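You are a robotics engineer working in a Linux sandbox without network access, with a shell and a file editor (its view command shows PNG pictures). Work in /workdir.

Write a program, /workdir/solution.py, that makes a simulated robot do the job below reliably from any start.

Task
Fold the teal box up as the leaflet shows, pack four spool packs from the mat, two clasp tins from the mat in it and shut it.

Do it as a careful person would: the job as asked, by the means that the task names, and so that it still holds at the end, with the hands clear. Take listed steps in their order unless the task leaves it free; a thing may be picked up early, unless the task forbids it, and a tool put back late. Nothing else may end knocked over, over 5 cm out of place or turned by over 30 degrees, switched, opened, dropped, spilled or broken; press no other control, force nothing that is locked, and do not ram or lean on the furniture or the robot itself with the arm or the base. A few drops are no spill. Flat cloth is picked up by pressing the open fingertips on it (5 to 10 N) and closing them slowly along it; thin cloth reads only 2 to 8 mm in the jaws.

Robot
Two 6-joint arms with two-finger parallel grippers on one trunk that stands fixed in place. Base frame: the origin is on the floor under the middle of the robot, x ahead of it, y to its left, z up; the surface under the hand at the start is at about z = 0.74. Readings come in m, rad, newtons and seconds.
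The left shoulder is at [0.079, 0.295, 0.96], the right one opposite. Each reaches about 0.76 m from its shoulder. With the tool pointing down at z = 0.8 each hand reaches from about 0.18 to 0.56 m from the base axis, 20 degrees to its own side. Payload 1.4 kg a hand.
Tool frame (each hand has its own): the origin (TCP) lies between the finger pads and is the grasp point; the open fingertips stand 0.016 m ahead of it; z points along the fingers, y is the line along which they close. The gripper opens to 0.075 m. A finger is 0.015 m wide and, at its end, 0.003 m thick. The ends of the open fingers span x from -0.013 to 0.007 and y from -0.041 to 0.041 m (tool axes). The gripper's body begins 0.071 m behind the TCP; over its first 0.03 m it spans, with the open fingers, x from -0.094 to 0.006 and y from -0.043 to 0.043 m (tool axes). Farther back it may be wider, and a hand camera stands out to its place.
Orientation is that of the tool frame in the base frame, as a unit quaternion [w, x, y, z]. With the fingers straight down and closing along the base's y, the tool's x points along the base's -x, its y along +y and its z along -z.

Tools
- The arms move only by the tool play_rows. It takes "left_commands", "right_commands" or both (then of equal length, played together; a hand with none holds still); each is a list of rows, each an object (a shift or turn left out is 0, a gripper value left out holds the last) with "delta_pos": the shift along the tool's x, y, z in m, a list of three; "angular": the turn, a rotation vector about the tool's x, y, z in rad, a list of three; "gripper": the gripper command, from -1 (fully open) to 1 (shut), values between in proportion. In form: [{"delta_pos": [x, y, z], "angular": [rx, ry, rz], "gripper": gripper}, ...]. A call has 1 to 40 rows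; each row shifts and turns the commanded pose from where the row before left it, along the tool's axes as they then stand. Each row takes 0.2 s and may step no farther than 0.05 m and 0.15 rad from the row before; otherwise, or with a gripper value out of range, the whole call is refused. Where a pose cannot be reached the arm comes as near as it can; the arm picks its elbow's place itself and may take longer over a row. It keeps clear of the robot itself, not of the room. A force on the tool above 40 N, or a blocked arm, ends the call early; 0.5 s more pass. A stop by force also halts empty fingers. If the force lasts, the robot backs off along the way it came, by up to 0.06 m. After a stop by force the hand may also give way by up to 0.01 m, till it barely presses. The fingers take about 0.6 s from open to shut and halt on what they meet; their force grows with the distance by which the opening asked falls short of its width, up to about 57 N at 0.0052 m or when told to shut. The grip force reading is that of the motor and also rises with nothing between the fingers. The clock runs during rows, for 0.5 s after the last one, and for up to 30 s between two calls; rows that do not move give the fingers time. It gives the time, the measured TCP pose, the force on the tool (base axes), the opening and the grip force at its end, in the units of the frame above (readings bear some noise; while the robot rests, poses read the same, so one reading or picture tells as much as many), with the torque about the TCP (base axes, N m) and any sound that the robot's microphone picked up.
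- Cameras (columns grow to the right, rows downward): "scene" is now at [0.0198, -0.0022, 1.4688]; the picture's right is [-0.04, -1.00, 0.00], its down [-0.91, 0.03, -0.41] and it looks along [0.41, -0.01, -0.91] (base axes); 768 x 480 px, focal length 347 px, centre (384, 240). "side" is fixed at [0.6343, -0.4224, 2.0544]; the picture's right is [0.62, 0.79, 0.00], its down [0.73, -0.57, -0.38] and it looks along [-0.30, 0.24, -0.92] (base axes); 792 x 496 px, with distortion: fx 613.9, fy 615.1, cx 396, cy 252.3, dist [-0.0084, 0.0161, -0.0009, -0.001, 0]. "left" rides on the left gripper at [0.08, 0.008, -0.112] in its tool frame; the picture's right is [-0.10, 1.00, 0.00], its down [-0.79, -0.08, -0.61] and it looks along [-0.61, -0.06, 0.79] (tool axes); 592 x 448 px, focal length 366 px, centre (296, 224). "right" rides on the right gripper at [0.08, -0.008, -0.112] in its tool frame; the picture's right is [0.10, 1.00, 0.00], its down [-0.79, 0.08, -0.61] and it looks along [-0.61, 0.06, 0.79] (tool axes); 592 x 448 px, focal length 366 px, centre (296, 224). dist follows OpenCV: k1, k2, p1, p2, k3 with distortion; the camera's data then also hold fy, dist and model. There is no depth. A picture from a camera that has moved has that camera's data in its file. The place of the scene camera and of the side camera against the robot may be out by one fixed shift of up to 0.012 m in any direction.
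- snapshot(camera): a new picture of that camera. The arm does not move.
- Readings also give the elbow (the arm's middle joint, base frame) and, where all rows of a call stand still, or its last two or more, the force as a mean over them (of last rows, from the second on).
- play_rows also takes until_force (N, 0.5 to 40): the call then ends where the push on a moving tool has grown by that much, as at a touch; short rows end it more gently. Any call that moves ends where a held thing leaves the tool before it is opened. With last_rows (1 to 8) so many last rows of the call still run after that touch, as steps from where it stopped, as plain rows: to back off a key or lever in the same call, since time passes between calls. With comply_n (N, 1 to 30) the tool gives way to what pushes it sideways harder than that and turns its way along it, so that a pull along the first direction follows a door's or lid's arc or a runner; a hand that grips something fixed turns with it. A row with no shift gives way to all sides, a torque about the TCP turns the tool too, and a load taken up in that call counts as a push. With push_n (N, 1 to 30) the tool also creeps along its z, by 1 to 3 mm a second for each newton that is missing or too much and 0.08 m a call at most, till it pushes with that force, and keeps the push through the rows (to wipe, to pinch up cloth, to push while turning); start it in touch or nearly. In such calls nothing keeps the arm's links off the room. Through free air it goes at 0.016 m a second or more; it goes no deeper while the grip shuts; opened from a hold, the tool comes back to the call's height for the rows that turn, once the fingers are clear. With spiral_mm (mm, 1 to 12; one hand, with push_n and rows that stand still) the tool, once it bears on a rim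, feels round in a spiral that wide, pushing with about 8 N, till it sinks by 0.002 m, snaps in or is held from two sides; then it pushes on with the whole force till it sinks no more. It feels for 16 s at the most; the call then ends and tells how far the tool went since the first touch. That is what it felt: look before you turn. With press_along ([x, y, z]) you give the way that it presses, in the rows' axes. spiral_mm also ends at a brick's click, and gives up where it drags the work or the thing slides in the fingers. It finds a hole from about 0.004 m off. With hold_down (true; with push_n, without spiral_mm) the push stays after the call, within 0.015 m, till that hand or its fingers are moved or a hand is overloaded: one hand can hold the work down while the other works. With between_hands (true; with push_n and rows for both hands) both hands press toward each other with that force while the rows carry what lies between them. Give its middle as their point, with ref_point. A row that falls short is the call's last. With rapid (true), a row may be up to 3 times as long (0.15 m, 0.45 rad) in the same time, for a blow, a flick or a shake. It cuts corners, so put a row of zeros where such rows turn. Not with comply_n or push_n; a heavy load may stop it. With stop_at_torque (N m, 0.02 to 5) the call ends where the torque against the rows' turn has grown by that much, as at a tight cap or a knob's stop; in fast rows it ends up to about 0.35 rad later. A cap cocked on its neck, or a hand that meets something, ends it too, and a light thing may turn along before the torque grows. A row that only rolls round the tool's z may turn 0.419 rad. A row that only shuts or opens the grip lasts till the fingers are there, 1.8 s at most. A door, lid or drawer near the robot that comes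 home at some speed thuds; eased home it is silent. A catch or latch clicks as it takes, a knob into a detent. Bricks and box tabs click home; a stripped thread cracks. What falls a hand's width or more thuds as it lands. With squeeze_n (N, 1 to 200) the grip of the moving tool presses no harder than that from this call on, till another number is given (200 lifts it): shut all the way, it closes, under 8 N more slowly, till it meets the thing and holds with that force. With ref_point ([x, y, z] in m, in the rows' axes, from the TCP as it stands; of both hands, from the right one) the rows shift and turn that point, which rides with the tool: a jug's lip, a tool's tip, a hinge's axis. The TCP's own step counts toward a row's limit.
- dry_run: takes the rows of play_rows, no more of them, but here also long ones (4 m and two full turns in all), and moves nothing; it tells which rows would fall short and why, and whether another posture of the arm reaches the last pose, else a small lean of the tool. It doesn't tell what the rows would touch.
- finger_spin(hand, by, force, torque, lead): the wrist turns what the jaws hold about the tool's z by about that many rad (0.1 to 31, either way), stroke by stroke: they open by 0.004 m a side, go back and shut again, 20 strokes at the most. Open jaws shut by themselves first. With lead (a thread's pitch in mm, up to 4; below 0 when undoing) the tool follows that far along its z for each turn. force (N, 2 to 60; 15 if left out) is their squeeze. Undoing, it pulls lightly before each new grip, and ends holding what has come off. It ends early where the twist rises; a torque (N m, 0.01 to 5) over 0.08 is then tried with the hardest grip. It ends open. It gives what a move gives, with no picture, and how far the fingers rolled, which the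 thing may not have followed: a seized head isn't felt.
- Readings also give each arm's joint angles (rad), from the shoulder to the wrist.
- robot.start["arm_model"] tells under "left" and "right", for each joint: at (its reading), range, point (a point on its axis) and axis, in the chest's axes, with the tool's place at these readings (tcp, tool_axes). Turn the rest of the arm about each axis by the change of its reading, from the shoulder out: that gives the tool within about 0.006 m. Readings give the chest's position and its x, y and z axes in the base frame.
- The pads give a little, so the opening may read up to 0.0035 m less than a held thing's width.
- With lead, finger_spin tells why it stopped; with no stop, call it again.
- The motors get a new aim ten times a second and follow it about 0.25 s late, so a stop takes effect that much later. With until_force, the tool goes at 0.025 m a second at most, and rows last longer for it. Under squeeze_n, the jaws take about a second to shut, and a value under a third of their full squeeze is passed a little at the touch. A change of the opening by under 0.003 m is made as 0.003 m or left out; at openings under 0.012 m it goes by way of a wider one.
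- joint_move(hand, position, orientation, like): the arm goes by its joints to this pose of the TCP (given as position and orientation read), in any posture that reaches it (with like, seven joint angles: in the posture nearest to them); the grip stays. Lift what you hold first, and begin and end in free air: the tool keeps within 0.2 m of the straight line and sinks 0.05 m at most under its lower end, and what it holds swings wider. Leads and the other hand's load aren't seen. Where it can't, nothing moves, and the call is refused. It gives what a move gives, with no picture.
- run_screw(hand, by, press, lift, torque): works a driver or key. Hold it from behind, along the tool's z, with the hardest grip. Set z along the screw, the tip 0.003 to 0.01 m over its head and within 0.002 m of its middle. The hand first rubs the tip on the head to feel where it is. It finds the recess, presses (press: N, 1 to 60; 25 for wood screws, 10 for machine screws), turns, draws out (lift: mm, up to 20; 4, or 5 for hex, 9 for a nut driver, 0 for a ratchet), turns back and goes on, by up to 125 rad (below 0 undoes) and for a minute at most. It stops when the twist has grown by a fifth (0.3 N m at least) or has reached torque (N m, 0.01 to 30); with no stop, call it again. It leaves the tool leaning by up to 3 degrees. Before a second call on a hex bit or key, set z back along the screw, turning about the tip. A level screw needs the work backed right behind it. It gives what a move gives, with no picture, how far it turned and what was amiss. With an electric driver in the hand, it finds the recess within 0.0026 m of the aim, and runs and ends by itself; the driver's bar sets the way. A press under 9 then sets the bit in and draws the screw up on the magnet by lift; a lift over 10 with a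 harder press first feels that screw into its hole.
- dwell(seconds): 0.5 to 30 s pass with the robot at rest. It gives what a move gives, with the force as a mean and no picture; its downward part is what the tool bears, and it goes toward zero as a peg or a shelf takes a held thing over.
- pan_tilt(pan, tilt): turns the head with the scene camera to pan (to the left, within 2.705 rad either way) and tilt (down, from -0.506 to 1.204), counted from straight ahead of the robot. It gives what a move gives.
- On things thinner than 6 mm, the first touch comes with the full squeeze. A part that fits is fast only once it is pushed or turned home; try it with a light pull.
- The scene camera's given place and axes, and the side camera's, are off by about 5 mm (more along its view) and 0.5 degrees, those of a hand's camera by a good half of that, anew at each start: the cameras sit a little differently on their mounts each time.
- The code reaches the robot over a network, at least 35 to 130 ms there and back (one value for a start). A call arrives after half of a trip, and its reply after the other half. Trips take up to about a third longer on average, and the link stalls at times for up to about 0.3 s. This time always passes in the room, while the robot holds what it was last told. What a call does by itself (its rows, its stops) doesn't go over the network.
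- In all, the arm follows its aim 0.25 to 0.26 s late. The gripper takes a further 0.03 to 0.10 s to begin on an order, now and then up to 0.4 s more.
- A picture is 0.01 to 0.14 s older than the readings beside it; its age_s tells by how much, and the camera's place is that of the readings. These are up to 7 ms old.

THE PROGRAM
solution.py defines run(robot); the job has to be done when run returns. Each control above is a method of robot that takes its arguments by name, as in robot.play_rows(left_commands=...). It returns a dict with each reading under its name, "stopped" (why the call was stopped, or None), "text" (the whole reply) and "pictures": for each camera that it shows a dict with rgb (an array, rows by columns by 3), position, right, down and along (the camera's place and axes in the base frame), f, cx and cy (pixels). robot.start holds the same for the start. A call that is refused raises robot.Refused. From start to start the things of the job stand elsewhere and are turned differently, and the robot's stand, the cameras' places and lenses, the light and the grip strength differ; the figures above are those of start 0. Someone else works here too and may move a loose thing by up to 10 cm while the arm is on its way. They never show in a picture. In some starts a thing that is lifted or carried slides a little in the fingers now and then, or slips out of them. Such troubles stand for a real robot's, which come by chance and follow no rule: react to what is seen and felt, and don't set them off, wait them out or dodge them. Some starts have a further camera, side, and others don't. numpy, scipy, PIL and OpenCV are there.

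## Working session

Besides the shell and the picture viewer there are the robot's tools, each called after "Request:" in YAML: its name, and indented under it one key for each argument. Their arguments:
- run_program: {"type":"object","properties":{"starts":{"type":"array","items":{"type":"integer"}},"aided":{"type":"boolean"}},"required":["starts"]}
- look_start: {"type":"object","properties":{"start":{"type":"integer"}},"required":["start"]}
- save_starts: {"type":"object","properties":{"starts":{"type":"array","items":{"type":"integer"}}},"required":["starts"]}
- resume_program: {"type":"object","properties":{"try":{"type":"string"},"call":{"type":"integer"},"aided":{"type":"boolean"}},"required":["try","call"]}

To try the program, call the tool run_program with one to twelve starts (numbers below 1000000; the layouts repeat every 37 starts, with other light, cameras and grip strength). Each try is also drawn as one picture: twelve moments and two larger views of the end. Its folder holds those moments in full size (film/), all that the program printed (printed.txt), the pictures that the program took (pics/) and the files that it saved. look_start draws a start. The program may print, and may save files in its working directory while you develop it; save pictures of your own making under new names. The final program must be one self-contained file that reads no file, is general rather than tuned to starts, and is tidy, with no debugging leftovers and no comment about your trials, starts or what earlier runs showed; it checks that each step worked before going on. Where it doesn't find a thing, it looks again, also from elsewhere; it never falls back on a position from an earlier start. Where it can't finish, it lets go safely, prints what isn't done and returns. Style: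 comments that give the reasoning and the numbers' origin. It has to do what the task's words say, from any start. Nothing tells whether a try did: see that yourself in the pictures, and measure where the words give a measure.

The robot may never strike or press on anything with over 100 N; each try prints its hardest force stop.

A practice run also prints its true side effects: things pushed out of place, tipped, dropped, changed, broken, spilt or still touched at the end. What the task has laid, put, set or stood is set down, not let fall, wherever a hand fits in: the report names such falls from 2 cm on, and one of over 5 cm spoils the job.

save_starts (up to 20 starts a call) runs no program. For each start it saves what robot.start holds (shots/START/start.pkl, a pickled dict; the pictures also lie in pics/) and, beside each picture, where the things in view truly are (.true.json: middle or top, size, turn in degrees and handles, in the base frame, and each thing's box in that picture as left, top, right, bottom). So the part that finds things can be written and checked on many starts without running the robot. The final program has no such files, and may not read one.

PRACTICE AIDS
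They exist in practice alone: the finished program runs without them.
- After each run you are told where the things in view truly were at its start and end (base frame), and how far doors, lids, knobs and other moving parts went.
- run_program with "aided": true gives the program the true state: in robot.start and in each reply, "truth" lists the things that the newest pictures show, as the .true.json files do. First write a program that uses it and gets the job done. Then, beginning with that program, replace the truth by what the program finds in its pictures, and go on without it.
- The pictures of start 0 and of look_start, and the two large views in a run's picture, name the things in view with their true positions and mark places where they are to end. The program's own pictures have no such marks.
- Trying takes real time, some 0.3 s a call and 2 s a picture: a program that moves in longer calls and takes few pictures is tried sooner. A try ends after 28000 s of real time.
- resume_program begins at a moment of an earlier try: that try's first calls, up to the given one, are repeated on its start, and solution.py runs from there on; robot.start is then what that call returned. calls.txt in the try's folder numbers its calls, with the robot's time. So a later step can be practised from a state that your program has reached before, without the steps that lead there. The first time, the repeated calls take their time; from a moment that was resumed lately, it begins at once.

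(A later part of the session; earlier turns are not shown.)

Request:
run_program:
  starts: [0,7,13,16,23,26,29,9]
  aided: true

```text
start 0: the program ran to its end; ended at 152 s after 66 calls; force stops 0; side effects: none; picture: runs/097_start0/film.png
truly, at the start (base frame, m): teal box middle [0.339, -0.163, 0.741], turned 158.0 degrees; spool pack middle [0.359, 0.207, 0.759], turned -101.0 degrees; teal box inside top [0.338, -0.165, 0.743], turned 158.0 degrees; spool pack middle [0.272, 0.22, 0.759], turned -95.0 degrees; spool pack middle [0.257, 0.127, 0.759], turned -104.0 degrees; spool pack middle [0.344, 0.114, 0.759], turned -93.0 degrees; clasp tin middle [0.431, 0.1, 0.756], turned -99.0 degrees; clasp tin middle [0.446, 0.193, 0.756], turned -99.0 degrees; teal box front wall middle [0.382, -0.059, 0.741], turned to -0.0 degrees (shut 90.0, open 0.0); teal box right side middle [0.225, -0.116, 0.741], turned to 0.0 degrees (shut 90.0, open 0.0); teal box right front ear middle [0.268, -0.013, 0.741], turned to -0.0 degrees (shut 90.0, open 0.0); teal box wall top middle [0.393, -0.031, 0.741], turned to -0.0 degrees (shut 90.0, open 0.0); teal box inner wall middle [0.404, -0.004, 0.741], turned to -0.0 degrees (shut 90.0, open 0.0); mat middle [0.352, 0.16, 0.742], turned -99.0 degrees; teal box back wall middle [0.296, -0.268, 0.741], turned to -0.0 degrees (shut 90.0, open 0.0); teal box right back ear middle [0.182, -0.221, 0.741], turned to 0.0 degrees (shut 90.0, open 0.0)
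truly, at the end (base frame, m): teal box middle [0.339, -0.163, 0.741], turned 158.0 degrees; spool pack middle [0.359, 0.207, 0.759], turned -101.0 degrees; teal box inside top [0.338, -0.165, 0.743], turned 158.0 degrees; spool pack middle [0.272, 0.22, 0.759], turned -95.0 degrees; spool pack middle [0.257, 0.127, 0.759], turned -104.0 degrees; spool pack middle [0.344, 0.114, 0.759], turned -93.0 degrees; clasp tin middle [0.431, 0.1, 0.756], turned -99.0 degrees; clasp tin middle [0.446, 0.193, 0.756], turned -99.0 degrees; teal box lid flap middle [0.215, -0.464, 0.741], turned to 0.0 degrees (shut 90.0, open 0.0); teal box lid middle [0.254, -0.368, 0.741], turned to -0.0 degrees (shut 90.0, open 0.0); teal box left lid wing middle [0.357, -0.414, 0.741], turned to 0.0 degrees (shut 90.0, open 0.0); teal box right lid wing middle [0.149, -0.328, 0.741], turned to 0.0 degrees (shut 90.0, open 0.0); teal box back wall middle [0.296, -0.268, 0.741], turned to -0.0 degrees (shut 90.0, open 0.0); teal box left back ear middle [0.41, -0.314, 0.741], turned to 0.0 degrees (shut 90.0, open 0.0); teal box right back ear middle [0.182, -0.221, 0.741], turned to 0.0 degrees (shut 90.0, open 0.0); mat middle [0.352, 0.16, 0.742], turned -99.0 degrees
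truly, parts that move: teal box front wall turns from 90 (shut) to 0 (open) degrees: -0 at the start, -0 to -0 on the way, -0 at the end; teal box right side turns from 90 (shut) to 0 (open) degrees: 0 at the start, 0 to 0 on the way, 0 at the end; teal box right front ear turns from 90 (shut) to 0 (open) degrees: -0 at the start, -0 to -0 on the way, -0 at the end; teal box wall top turns from 90 (shut) to 0 (open) degrees: -0 at the start, -0 to -0 on the way, -0 at the end; teal box inner wall turns from 90 (shut) to 0 (open) degrees: -0 at the start, -0 to -0 on the way, -0 at the end; teal box back wall turns from 90 (shut) to 0 (open) degrees: -0 at the start, -0 to -0 on the way, -0 at the end; teal box right back ear turns from 90 (shut) to 0 (open) degrees: 0 at the start, 0 to 0 on the way, 0 at the end; teal box lid flap turns from 90 (shut) to 0 (open) degrees: 0 at the start, 0 to 0 on the way, 0 at the end
{'x': np.float64(0.329570747648674), 'y': np.float64(-0.15861344214706724), 'yaw': np.float64(-22.630437872338472)}
left 172 31
right 235 27

start 7: the program ran to its end; ended at 143 s after 65 calls; force stops 0; side effects: none; picture: runs/097_start7/film.png
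truly, at the start (base frame, m): teal box middle [0.479, -0.304, 0.741], turned 174.0 degrees; spool pack middle [0.379, 0.01, 0.759], turned -99.0 degrees; teal box inside top [0.479, -0.306, 0.743], turned 174.0 degrees; spool pack middle [0.474, 0.097, 0.759], turned -96.0 degrees; spool pack middle [0.386, 0.104, 0.759], turned -90.0 degrees; spool pack middle [0.467, 0.003, 0.759], turned -88.0 degrees; clasp tin middle [0.555, -0.003, 0.756], turned -94.0 degrees; clasp tin middle [0.562, 0.091, 0.756], turned -94.0 degrees; teal box right side middle [0.356, -0.291, 0.741], turned to 0.0 degrees (shut 90.0, open 0.0); teal box right front ear middle [0.369, -0.179, 0.741], turned to -0.0 degrees (shut 90.0, open 0.0); teal box front wall middle [0.491, -0.192, 0.741], turned to -0.0 degrees (shut 90.0, open 0.0); teal box right back ear middle [0.344, -0.403, 0.741], turned to 0.0 degrees (shut 90.0, open 0.0); teal box wall top middle [0.495, -0.162, 0.741], turned to -0.0 degrees (shut 90.0, open 0.0); teal box inner wall middle [0.498, -0.133, 0.741], turned to -0.0 degrees (shut 90.0, open 0.0); teal box back wall middle [0.466, -0.417, 0.741], turned to -0.0 degrees (shut 90.0, open 0.0); teal box left side middle [0.601, -0.318, 0.741], turned to 0.0 degrees (shut 90.0, open 0.0)
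truly, at the end (base frame, m): teal box middle [0.479, -0.304, 0.741], turned 174.0 degrees; spool pack middle [0.379, 0.01, 0.759], turned -99.0 degrees; teal box inside top [0.479, -0.306, 0.743], turned 174.0 degrees; spool pack middle [0.474, 0.097, 0.759], turned -96.0 degrees; spool pack middle [0.386, 0.104, 0.759], turned -90.0 degrees; spool pack middle [0.467, 0.003, 0.759], turned -88.0 degrees; clasp tin middle [0.555, -0.003, 0.756], turned -94.0 degrees; clasp tin middle [0.562, 0.091, 0.756], turned -94.0 degrees; teal box right lid wing middle [0.342, -0.515, 0.741], turned to 0.0 degrees (shut 90.0, open 0.0); teal box right back ear middle [0.344, -0.403, 0.741], turned to 0.0 degrees (shut 90.0, open 0.0); teal box lid middle [0.455, -0.524, 0.741], turned to 0.0 degrees (shut 90.0, open 0.0); teal box right side middle [0.356, -0.291, 0.741], turned to 0.0 degrees (shut 90.0, open 0.0); teal box lid flap middle [0.443, -0.627, 0.741], turned to 0.0 degrees (shut 90.0, open 0.0); teal box back wall middle [0.466, -0.417, 0.741], turned to -0.0 degrees (shut 90.0, open 0.0); teal box left lid wing middle [0.566, -0.54, 0.741], turned to 0.0 degrees (shut 90.0, open 0.0); teal box right front ear middle [0.369, -0.179, 0.741], turned to -0.0 degrees (shut 90.0, open 0.0)
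truly, parts that move: teal box right side turns from 90 (shut) to 0 (open) degrees: 0 at the start, 0 to 0 on the way, 0 at the end; teal box right front ear turns from 90 (shut) to 0 (open) degrees: -0 at the start, -0 to -0 on the way, -0 at the end; teal box front wall turns from 90 (shut) to 0 (open) degrees: -0 at the start, -0 to -0 on the way, -0 at the end; teal box right back ear turns from 90 (shut) to 0 (open) degrees: 0 at the start, 0 to 0 on the way, 0 at the end; teal box wall top turns from 90 (shut) to 0 (open) degrees: -0 at the start, -0 to -0 on the way, -0 at the end; teal box inner wall turns from 90 (shut) to 0 (open) degrees: -0 at the start, -0 to -0 on the way, -0 at the end; teal box back wall turns from 90 (shut) to 0 (open) degrees: -0 at the start, -0 to -0 on the way, -0 at the end; teal box left side turns from 90 (shut) to 0 (open) degrees: 0 at the start, 0 to 0 on the way, 0 at the end
{'x': np.float64(0.4761209015471299), 'y': np.float64(-0.2929326716398509), 'yaw': np.float64(-6.465104696285043)}
left 162 31
right 449 32

start 13: the program ran to its end; ended at 151 s after 66 calls; force stops 0; side effects: none; picture: runs/097_start13/film.png
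truly, at the start (base frame, m): teal box middle [0.489, -0.252, 0.741], turned 159.0 degrees; spool pack middle [0.607, 0.055, 0.759], turned 82.0 degrees; teal box inside top [0.489, -0.254, 0.743], turned 159.0 degrees; spool pack middle [0.54, 0.165, 0.759], turned 84.0 degrees; spool pack middle [0.626, 0.147, 0.759], turned 73.0 degrees; spool pack middle [0.52, 0.072, 0.759], turned 76.0 degrees; clasp tin middle [0.434, 0.09, 0.756], turned 78.0 degrees; clasp tin middle [0.453, 0.182, 0.756], turned 78.0 degrees; mat middle [0.53, 0.118, 0.742], turned 78.0 degrees; teal box right front ear middle [0.415, -0.103, 0.741], turned to -0.0 degrees (shut 90.0, open 0.0); teal box right side middle [0.375, -0.208, 0.741], turned to 0.0 degrees (shut 90.0, open 0.0); teal box right back ear middle [0.334, -0.313, 0.741], turned to 0.0 degrees (shut 90.0, open 0.0); teal box front wall middle [0.53, -0.146, 0.741], turned to -0.0 degrees (shut 90.0, open 0.0); teal box inner wall middle [0.552, -0.091, 0.741], turned to -0.0 degrees (shut 90.0, open 0.0); teal box wall top middle [0.541, -0.119, 0.741], turned to -0.0 degrees (shut 90.0, open 0.0); teal box back wall middle [0.448, -0.358, 0.741], turned to -0.0 degrees (shut 90.0, open 0.0)
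truly, at the end (base frame, m): teal box middle [0.489, -0.252, 0.741], turned 159.0 degrees; spool pack middle [0.607, 0.055, 0.759], turned 82.0 degrees; teal box inside top [0.489, -0.254, 0.743], turned 159.0 degrees; spool pack middle [0.54, 0.165, 0.759], turned 84.0 degrees; spool pack middle [0.626, 0.147, 0.759], turned 73.0 degrees; spool pack middle [0.52, 0.072, 0.759], turned 76.0 degrees; clasp tin middle [0.434, 0.09, 0.756], turned 78.0 degrees; clasp tin middle [0.453, 0.182, 0.756], turned 78.0 degrees; teal box right lid wing middle [0.303, -0.421, 0.741], turned to 0.0 degrees (shut 90.0, open 0.0); teal box lid flap middle [0.372, -0.555, 0.741], turned to 0.0 degrees (shut 90.0, open 0.0); teal box lid middle [0.409, -0.458, 0.741], turned to -0.0 degrees (shut 90.0, open 0.0); teal box right back ear middle [0.334, -0.313, 0.741], turned to 0.0 degrees (shut 90.0, open 0.0); teal box back wall middle [0.448, -0.358, 0.741], turned to -0.0 degrees (shut 90.0, open 0.0); teal box left lid wing middle [0.513, -0.502, 0.741], turned to 0.0 degrees (shut 90.0, open 0.0); teal box right side middle [0.375, -0.208, 0.741], turned to 0.0 degrees (shut 90.0, open 0.0)
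truly, parts that move: teal box right front ear turns from 90 (shut) to 0 (open) degrees: -0 at the start, -0 to -0 on the way, -0 at the end; teal box right side turns from 90 (shut) to 0 (open) degrees: 0 at the start, 0 to 0 on the way, 0 at the end; teal box right back ear turns from 90 (shut) to 0 (open) degrees: 0 at the start, 0 to 0 on the way, 0 at the end; teal box front wall turns from 90 (shut) to 0 (open) degrees: -0 at the start, -0 to -0 on the way, -0 at the end; teal box inner wall turns from 90 (shut) to 0 (open) degrees: -0 at the start, -0 to -0 on the way, -0 at the end; teal box wall top turns from 90 (shut) to 0 (open) degrees: -0 at the start, -0 to -0 on the way, -0 at the end; teal box back wall turns from 90 (shut) to 0 (open) degrees: -0 at the start, -0 to -0 on the way, -0 at the end; teal box right lid wing turns from 90 (shut) to 0 (open) degrees: 0 at the start, 0 to 0 on the way, 0 at the end
{'x': np.float64(0.47760539223087467), 'y': np.float64(-0.24014303699419712), 'yaw': np.float64(-20.909088770999077)}
left 216 33
right 435 30

start 16: the program ran to its end; ended at 146 s after 66 calls; force stops 0; side effects: none; picture: runs/097_start16/film.png
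truly, at the start (base frame, m): teal box middle [0.532, -0.23, 0.741], turned 155.0 degrees; spool pack middle [0.422, 0.094, 0.759], turned -97.0 degrees; teal box inside top [0.531, -0.231, 0.743], turned 155.0 degrees; spool pack middle [0.513, 0.185, 0.759], turned -94.0 degrees; spool pack middle [0.51, 0.091, 0.759], turned -86.0 degrees; spool pack middle [0.425, 0.187, 0.759], turned -88.0 degrees; clasp tin middle [0.601, 0.182, 0.756], turned -92.0 degrees; clasp tin middle [0.598, 0.088, 0.756], turned -92.0 degrees; teal box right side middle [0.42, -0.177, 0.741], turned to 0.0 degrees (shut 90.0, open 0.0); teal box right back ear middle [0.372, -0.279, 0.741], turned to 0.0 degrees (shut 90.0, open 0.0); teal box right front ear middle [0.468, -0.076, 0.741], turned to -0.0 degrees (shut 90.0, open 0.0); teal box right lid wing middle [0.334, -0.385, 0.741], turned to 0.0 degrees (shut 90.0, open 0.0); teal box back wall middle [0.483, -0.332, 0.741], turned to -0.0 degrees (shut 90.0, open 0.0); teal box front wall middle [0.58, -0.127, 0.741], turned to -0.0 degrees (shut 90.0, open 0.0); mat middle [0.512, 0.138, 0.742], turned -92.0 degrees; teal box wall top middle [0.593, -0.1, 0.741], turned to -0.0 degrees (shut 90.0, open 0.0)
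truly, at the end (base frame, m): teal box middle [0.532, -0.23, 0.741], turned 155.0 degrees; spool pack middle [0.422, 0.094, 0.759], turned -97.0 degrees; teal box inside top [0.531, -0.231, 0.743], turned 155.0 degrees; spool pack middle [0.513, 0.185, 0.759], turned -94.0 degrees; spool pack middle [0.51, 0.091, 0.759], turned -86.0 degrees; spool pack middle [0.425, 0.187, 0.759], turned -88.0 degrees; clasp tin middle [0.601, 0.182, 0.756], turned -92.0 degrees; clasp tin middle [0.598, 0.088, 0.756], turned -92.0 degrees; teal box right lid wing middle [0.334, -0.385, 0.741], turned to 0.0 degrees (shut 90.0, open 0.0); teal box lid flap middle [0.393, -0.524, 0.741], turned to 0.0 degrees (shut 90.0, open 0.0); teal box lid middle [0.437, -0.43, 0.741], turned to 0.0 degrees (shut 90.0, open 0.0); teal box right back ear middle [0.372, -0.279, 0.741], turned to 0.0 degrees (shut 90.0, open 0.0); teal box back wall middle [0.483, -0.332, 0.741], turned to -0.0 degrees (shut 90.0, open 0.0); teal box left lid wing middle [0.538, -0.481, 0.741], turned to 0.0 degrees (shut 90.0, open 0.0)
truly, parts that move: teal box right side turns from 90 (shut) to 0 (open) degrees: 0 at the start, 0 to 0 on the way, 0 at the end; teal box right back ear turns from 90 (shut) to 0 (open) degrees: 0 at the start, 0 to 0 on the way, 0 at the end; teal box right front ear turns from 90 (shut) to 0 (open) degrees: -0 at the start, -0 to -0 on the way, -0 at the end; teal box right lid wing turns from 90 (shut) to 0 (open) degrees: 0 at the start, 0 to 0 on the way, 0 at the end; teal box back wall turns from 90 (shut) to 0 (open) degrees: -0 at the start, -0 to -0 on the way, -0 at the end; teal box front wall turns from 90 (shut) to 0 (open) degrees: -0 at the start, -0 to -0 on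 the way, -0 at the end; teal box wall top turns from 90 (shut) to 0 (open) degrees: -0 at the start, -0 to -0 on the way, -0 at the end; teal box lid flap turns from 90 (shut) to 0 (open) degrees: 0 at the start, 0 to 0 on the way, 0 at the end
{'x': np.float64(0.5196665465618421), 'y': np.float64(-0.2193589794449464), 'yaw': np.float64(-25.747475612829984)}
left 234 33
right 456 31

start 23: the program ran to its end; ended at 149 s after 67 calls; force stops 0; side effects: none; picture: runs/097_start23/film.png
truly, at the start (base frame, m): teal box middle [0.429, -0.212, 0.741], turned 150.0 degrees; spool pack middle [0.358, 0.09, 0.759], turned -114.0 degrees; teal box inside top [0.428, -0.213, 0.743], turned 150.0 degrees; spool pack middle [0.441, 0.062, 0.759], turned -103.0 degrees; spool pack middle [0.388, 0.179, 0.759], turned -105.0 degrees; spool pack middle [0.471, 0.151, 0.759], turned -111.0 degrees; clasp tin middle [0.524, 0.034, 0.756], turned -109.0 degrees; clasp tin middle [0.554, 0.123, 0.756], turned -109.0 degrees; teal box right side middle [0.322, -0.151, 0.741], turned to 0.0 degrees (shut 90.0, open 0.0); teal box right back ear middle [0.266, -0.249, 0.741], turned to 0.0 degrees (shut 90.0, open 0.0); mat middle [0.456, 0.107, 0.742], turned -109.0 degrees; teal box right front ear middle [0.377, -0.053, 0.741], turned to 0.0 degrees (shut 90.0, open 0.0); teal box back wall middle [0.373, -0.31, 0.741], turned to -0.0 degrees (shut 90.0, open 0.0); teal box front wall middle [0.485, -0.113, 0.741], turned to -0.0 degrees (shut 90.0, open 0.0); teal box wall top middle [0.5, -0.087, 0.741], turned to -0.0 degrees (shut 90.0, open 0.0); teal box inner wall middle [0.514, -0.062, 0.741], turned to -0.0 degrees (shut 90.0, open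 0.0)
truly, at the end (base frame, m): teal box middle [0.429, -0.212, 0.741], turned 150.0 degrees; spool pack middle [0.358, 0.09, 0.759], turned -114.0 degrees; teal box inside top [0.428, -0.213, 0.743], turned 150.0 degrees; spool pack middle [0.441, 0.062, 0.759], turned -103.0 degrees; spool pack middle [0.388, 0.179, 0.759], turned -105.0 degrees; spool pack middle [0.471, 0.151, 0.759], turned -111.0 degrees; clasp tin middle [0.524, 0.034, 0.756], turned -109.0 degrees; clasp tin middle [0.554, 0.123, 0.756], turned -109.0 degrees; teal box lid flap middle [0.268, -0.494, 0.741], turned to 0.0 degrees (shut 90.0, open 0.0); teal box lid middle [0.319, -0.404, 0.741], turned to -0.0 degrees (shut 90.0, open 0.0); teal box right lid wing middle [0.22, -0.351, 0.741], turned to 0.0 degrees (shut 90.0, open 0.0); teal box left lid wing middle [0.415, -0.463, 0.741], turned to 0.0 degrees (shut 90.0, open 0.0); teal box back wall middle [0.373, -0.31, 0.741], turned to -0.0 degrees (shut 90.0, open 0.0); teal box right back ear middle [0.266, -0.249, 0.741], turned to 0.0 degrees (shut 90.0, open 0.0); teal box left back ear middle [0.48, -0.37, 0.741], turned to 0.0 degrees (shut 90.0, open 0.0)
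truly, parts that move: teal box right side turns from 90 (shut) to 0 (open) degrees: 0 at the start, 0 to 0 on the way, 0 at the end; teal box right back ear turns from 90 (shut) to 0 (open) degrees: 0 at the start, 0 to 0 on the way, 0 at the end; teal box right front ear turns from 90 (shut) to 0 (open) degrees: 0 at the start, 0 to 0 on the way, 0 at the end; teal box back wall turns from 90 (shut) to 0 (open) degrees: -0 at the start, -0 to -0 on the way, -0 at the end; teal box front wall turns from 90 (shut) to 0 (open) degrees: -0 at the start, -0 to -0 on the way, -0 at the end; teal box wall top turns from 90 (shut) to 0 (open) degrees: -0 at the start, -0 to -0 on the way, -0 at the end; teal box inner wall turns from 90 (shut) to 0 (open) degrees: -0 at the start, -0 to -0 on the way, -0 at the end; teal box lid flap turns from 90 (shut) to 0 (open) degrees: 0 at the start, 0 to 0 on the way, 0 at the end
{'x': np.float64(0.4337642901309171), 'y': np.float64(-0.20575723496248946), 'yaw': np.float64(-30.51306121983245)}
left 246 29
right 384 32

start 26: the program ran to its end; ended at 146 s after 65 calls; force stops 0; side effects: none; picture: runs/097_start26/film.png
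truly, at the start (base frame, m): teal box middle [0.488, -0.292, 0.741], turned -167.0 degrees; spool pack middle [0.475, 0.092, 0.759], turned -78.0 degrees; teal box inside top [0.489, -0.294, 0.743], turned -167.0 degrees; spool pack middle [0.562, 0.105, 0.759], turned -84.0 degrees; spool pack middle [0.488, -0.001, 0.759], turned -87.0 degrees; spool pack middle [0.575, 0.012, 0.759], turned -76.0 degrees; clasp tin middle [0.649, 0.118, 0.756], turned -82.0 degrees; clasp tin middle [0.662, 0.025, 0.756], turned -82.0 degrees; teal box right front ear middle [0.343, -0.211, 0.741], turned to -0.0 degrees (shut 90.0, open 0.0); teal box inner wall middle [0.449, -0.124, 0.741], turned to -0.0 degrees (shut 90.0, open 0.0); teal box wall top middle [0.456, -0.153, 0.741], turned to -0.0 degrees (shut 90.0, open 0.0); teal box front wall middle [0.463, -0.182, 0.741], turned to -0.0 degrees (shut 90.0, open 0.0); teal box right side middle [0.368, -0.32, 0.741], turned to 0.0 degrees (shut 90.0, open 0.0); teal box left front ear middle [0.583, -0.155, 0.741], turned to -0.0 degrees (shut 90.0, open 0.0); teal box right back ear middle [0.394, -0.43, 0.741], turned to 0.0 degrees (shut 90.0, open 0.0); mat middle [0.568, 0.059, 0.742], turned -82.0 degrees
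truly, at the end (base frame, m): teal box middle [0.488, -0.292, 0.741], turned -167.0 degrees; spool pack middle [0.475, 0.092, 0.759], turned -78.0 degrees; teal box inside top [0.489, -0.294, 0.743], turned -167.0 degrees; spool pack middle [0.562, 0.105, 0.759], turned -84.0 degrees; spool pack middle [0.488, -0.001, 0.759], turned -87.0 degrees; spool pack middle [0.547, 0.024, 0.759], turned -81.0 degrees; clasp tin middle [0.649, 0.118, 0.756], turned -82.0 degrees; clasp tin middle [0.662, 0.025, 0.756], turned -82.0 degrees; teal box right back ear middle [0.394, -0.43, 0.741], turned to 0.0 degrees (shut 90.0, open 0.0); teal box right lid wing middle [0.429, -0.537, 0.741], turned to 0.0 degrees (shut 90.0, open 0.0); teal box right side middle [0.368, -0.32, 0.741], turned to 0.0 degrees (shut 90.0, open 0.0); teal box back wall middle [0.514, -0.403, 0.741], turned to -0.0 degrees (shut 90.0, open 0.0); teal box lid middle [0.538, -0.508, 0.741], turned to 0.0 degrees (shut 90.0, open 0.0); teal box right front ear middle [0.343, -0.211, 0.741], turned to -0.0 degrees (shut 90.0, open 0.0); teal box lid flap middle [0.562, -0.609, 0.741], turned to 0.0 degrees (shut 90.0, open 0.0)
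truly, parts that move: teal box right front ear turns from 90 (shut) to 0 (open) degrees: -0 at the start, -0 to -0 on the way, -0 at the end; teal box inner wall turns from 90 (shut) to 0 (open) degrees: -0 at the start, -0 to -0 on the way, -0 at the end; teal box wall top turns from 90 (shut) to 0 (open) degrees: -0 at the start, -0 to -0 on the way, -0 at the end; teal box front wall turns from 90 (shut) to 0 (open) degrees: -0 at the start, -0 to -0 on the way, -0 at the end; teal box right side turns from 90 (shut) to 0 (open) degrees: 0 at the start, 0 to 0 on the way, 0 at the end; teal box left front ear turns from 90 (shut) to 0 (open) degrees: -0 at the start, -0 to -0 on the way, -0 at the end; teal box right back ear turns from 90 (shut) to 0 (open) degrees: 0 at the start, 0 to 0 on the way, 0 at the end; teal box right lid wing turns from 90 (shut) to 0 (open) degrees: 0 at the start, 0 to 0 on the way, 0 at the end
{'x': np.float64(0.48775515787508006), 'y': np.float64(-0.2857208319917563), 'yaw': np.float64(13.141761106363413)}
left 170 27
right 446 36

start 29: the program ran to its end; ended at 146 s after 66 calls; force stops 0; side effects: none; picture: runs/097_start29/film.png
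truly, at the start (base frame, m): teal box middle [0.528, -0.12, 0.741], turned 168.0 degrees; spool pack middle [0.486, 0.271, 0.759], turned -101.0 degrees; teal box inside top [0.528, -0.121, 0.743], turned 168.0 degrees; spool pack middle [0.547, 0.158, 0.759], turned -99.0 degrees; spool pack middle [0.462, 0.18, 0.759], turned -110.0 degrees; spool pack middle [0.571, 0.248, 0.759], turned -107.0 degrees; clasp tin middle [0.656, 0.226, 0.756], turned -105.0 degrees; clasp tin middle [0.632, 0.135, 0.756], turned -105.0 degrees; teal box right side middle [0.408, -0.095, 0.741], turned to -0.0 degrees (shut 90.0, open 0.0); teal box right front ear middle [0.43, 0.015, 0.741], turned to -0.0 degrees (shut 90.0, open 0.0); teal box right back ear middle [0.385, -0.205, 0.741], turned to 0.0 degrees (shut 90.0, open 0.0); teal box front wall middle [0.551, -0.009, 0.741], turned to -0.0 degrees (shut 90.0, open 0.0); teal box wall top middle [0.557, 0.021, 0.741], turned to -0.0 degrees (shut 90.0, open 0.0); teal box inner wall middle [0.563, 0.049, 0.741], turned to -0.0 degrees (shut 90.0, open 0.0); teal box right lid wing middle [0.373, -0.317, 0.741], turned to 0.0 degrees (shut 90.0, open 0.0); teal box back wall middle [0.505, -0.231, 0.741], turned to -0.0 degrees (shut 90.0, open 0.0)
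truly, at the end (base frame, m): teal box middle [0.528, -0.12, 0.741], turned 168.0 degrees; spool pack middle [0.486, 0.271, 0.759], turned -101.0 degrees; teal box inside top [0.528, -0.121, 0.743], turned 168.0 degrees; spool pack middle [0.547, 0.158, 0.759], turned -99.0 degrees; spool pack middle [0.462, 0.18, 0.759], turned -110.0 degrees; spool pack middle [0.571, 0.248, 0.759], turned -107.0 degrees; clasp tin middle [0.656, 0.226, 0.756], turned -105.0 degrees; clasp tin middle [0.632, 0.135, 0.756], turned -105.0 degrees; teal box right lid wing middle [0.373, -0.317, 0.741], turned to 0.0 degrees (shut 90.0, open 0.0); teal box lid flap middle [0.463, -0.438, 0.741], turned to 0.0 degrees (shut 90.0, open 0.0); teal box lid middle [0.484, -0.337, 0.741], turned to 0.0 degrees (shut 90.0, open 0.0); teal box right back ear middle [0.385, -0.205, 0.741], turned to 0.0 degrees (shut 90.0, open 0.0)
truly, parts that move: teal box right side turns from 90 (shut) to 0 (open) degrees: -0 at the start, -0 to -0 on the way, -0 at the end; teal box right front ear turns from 90 (shut) to 0 (open) degrees: -0 at the start, -0 to -0 on the way, -0 at the end; teal box right back ear turns from 90 (shut) to 0 (open) degrees: 0 at the start, 0 to 0 on the way, 0 at the end; teal box front wall turns from 90 (shut) to 0 (open) degrees: -0 at the start, -0 to -0 on the way, -0 at the end; teal box wall top turns from 90 (shut) to 0 (open) degrees: -0 at the start, -0 to -0 on the way, -0 at the end; teal box inner wall turns from 90 (shut) to 0 (open) degrees: -0 at the start, -0 to -0 on the way, -0 at the end; teal box right lid wing turns from 90 (shut) to 0 (open) degrees: 0 at the start, 0 to 0 on the way, 0 at the end; teal box back wall turns from 90 (shut) to 0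 (open) degrees: -0 at the start, -0 to -0 on the way, -0 at the end
{'x': np.float64(0.530495049544151), 'y': np.float64(-0.12076521116558207), 'yaw': np.float64(-11.9478531073491)}
left 324 33
right 490 32

start 9: the program ran to its end; ended at 149 s after 66 calls; force stops 0; side effects: none; picture: runs/097_start9/film.png
truly, at the start (base frame, m): teal box middle [0.397, -0.143, 0.741], turned -173.0 degrees; spool pack middle [0.456, 0.171, 0.759], turned -85.0 degrees; teal box inside top [0.397, -0.145, 0.743], turned -173.0 degrees; spool pack middle [0.368, 0.173, 0.759], turned -96.0 degrees; spool pack middle [0.371, 0.267, 0.759], turned -87.0 degrees; spool pack middle [0.459, 0.265, 0.759], turned -93.0 degrees; clasp tin middle [0.544, 0.169, 0.756], turned -91.0 degrees; clasp tin middle [0.547, 0.263, 0.756], turned -91.0 degrees; teal box right front ear middle [0.262, -0.046, 0.741], turned to -0.0 degrees (shut 90.0, open 0.0); teal box wall top middle [0.38, -0.001, 0.741], turned to -0.0 degrees (shut 90.0, open 0.0); teal box front wall middle [0.384, -0.03, 0.741], turned to -0.0 degrees (shut 90.0, open 0.0); teal box inner wall middle [0.377, 0.028, 0.741], turned to -0.0 degrees (shut 90.0, open 0.0); teal box right side middle [0.275, -0.157, 0.741], turned to 0.0 degrees (shut 90.0, open 0.0); mat middle [0.457, 0.218, 0.742], turned -91.0 degrees; teal box right back ear middle [0.288, -0.269, 0.741], turned to 0.0 degrees (shut 90.0, open 0.0); teal box left front ear middle [0.506, -0.017, 0.741], turned to -0.0 degrees (shut 90.0, open 0.0)
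truly, at the end (base frame, m): teal box middle [0.397, -0.143, 0.741], turned -173.0 degrees; spool pack middle [0.456, 0.171, 0.759], turned -85.0 degrees; teal box inside top [0.397, -0.145, 0.743], turned -173.0 degrees; spool pack middle [0.368, 0.173, 0.759], turned -96.0 degrees; spool pack middle [0.371, 0.267, 0.759], turned -87.0 degrees; spool pack middle [0.459, 0.265, 0.759], turned -93.0 degrees; clasp tin middle [0.544, 0.169, 0.756], turned -91.0 degrees; clasp tin middle [0.547, 0.263, 0.756], turned -91.0 degrees; teal box right lid wing middle [0.311, -0.379, 0.741], turned to 0.0 degrees (shut 90.0, open 0.0); teal box lid flap middle [0.435, -0.466, 0.741], turned to 0.0 degrees (shut 90.0, open 0.0); teal box lid middle [0.423, -0.363, 0.741], turned to 0.0 degrees (shut 90.0, open 0.0); teal box right back ear middle [0.288, -0.269, 0.741], turned to 0.0 degrees (shut 90.0, open 0.0); mat middle [0.457, 0.218, 0.742], turned -91.0 degrees; teal box back wall middle [0.41, -0.255, 0.741], turned to -0.0 degrees (shut 90.0, open 0.0)
truly, parts that move: teal box right front ear turns from 90 (shut) to 0 (open) degrees: -0 at the start, -0 to -0 on the way, -0 at the end; teal box wall top turns from 90 (shut) to 0 (open) degrees: -0 at the start, -0 to -0 on the way, -0 at the end; teal box front wall turns from 90 (shut) to 0 (open) degrees: -0 at the start, -0 to -0 on the way, -0 at the end; teal box inner wall turns from 90 (shut) to 0 (open) degrees: -0 at the start, -0 to -0 on the way, -0 at the end; teal box right side turns from 90 (shut) to 0 (open) degrees: 0 at the start, 0 to 0 on the way, 0 at the end; teal box right back ear turns from 90 (shut) to 0 (open) degrees: 0 at the start, 0 to 0 on the way, 0 at the end; teal box left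 front ear turns from 90 (shut) to 0 (open) degrees: -0 at the start, -0 to -0 on the way, -0 at the end; teal box right lid wing turns from 90 (shut) to 0 (open) degrees: 0 at the start, 0 to 0 on the way, 0 at the end
{'x': np.float64(0.3990704571228632), 'y': np.float64(-0.14976153361853706), 'yaw': np.float64(7.247835037487278)}
left 236 29
right 372 33
```

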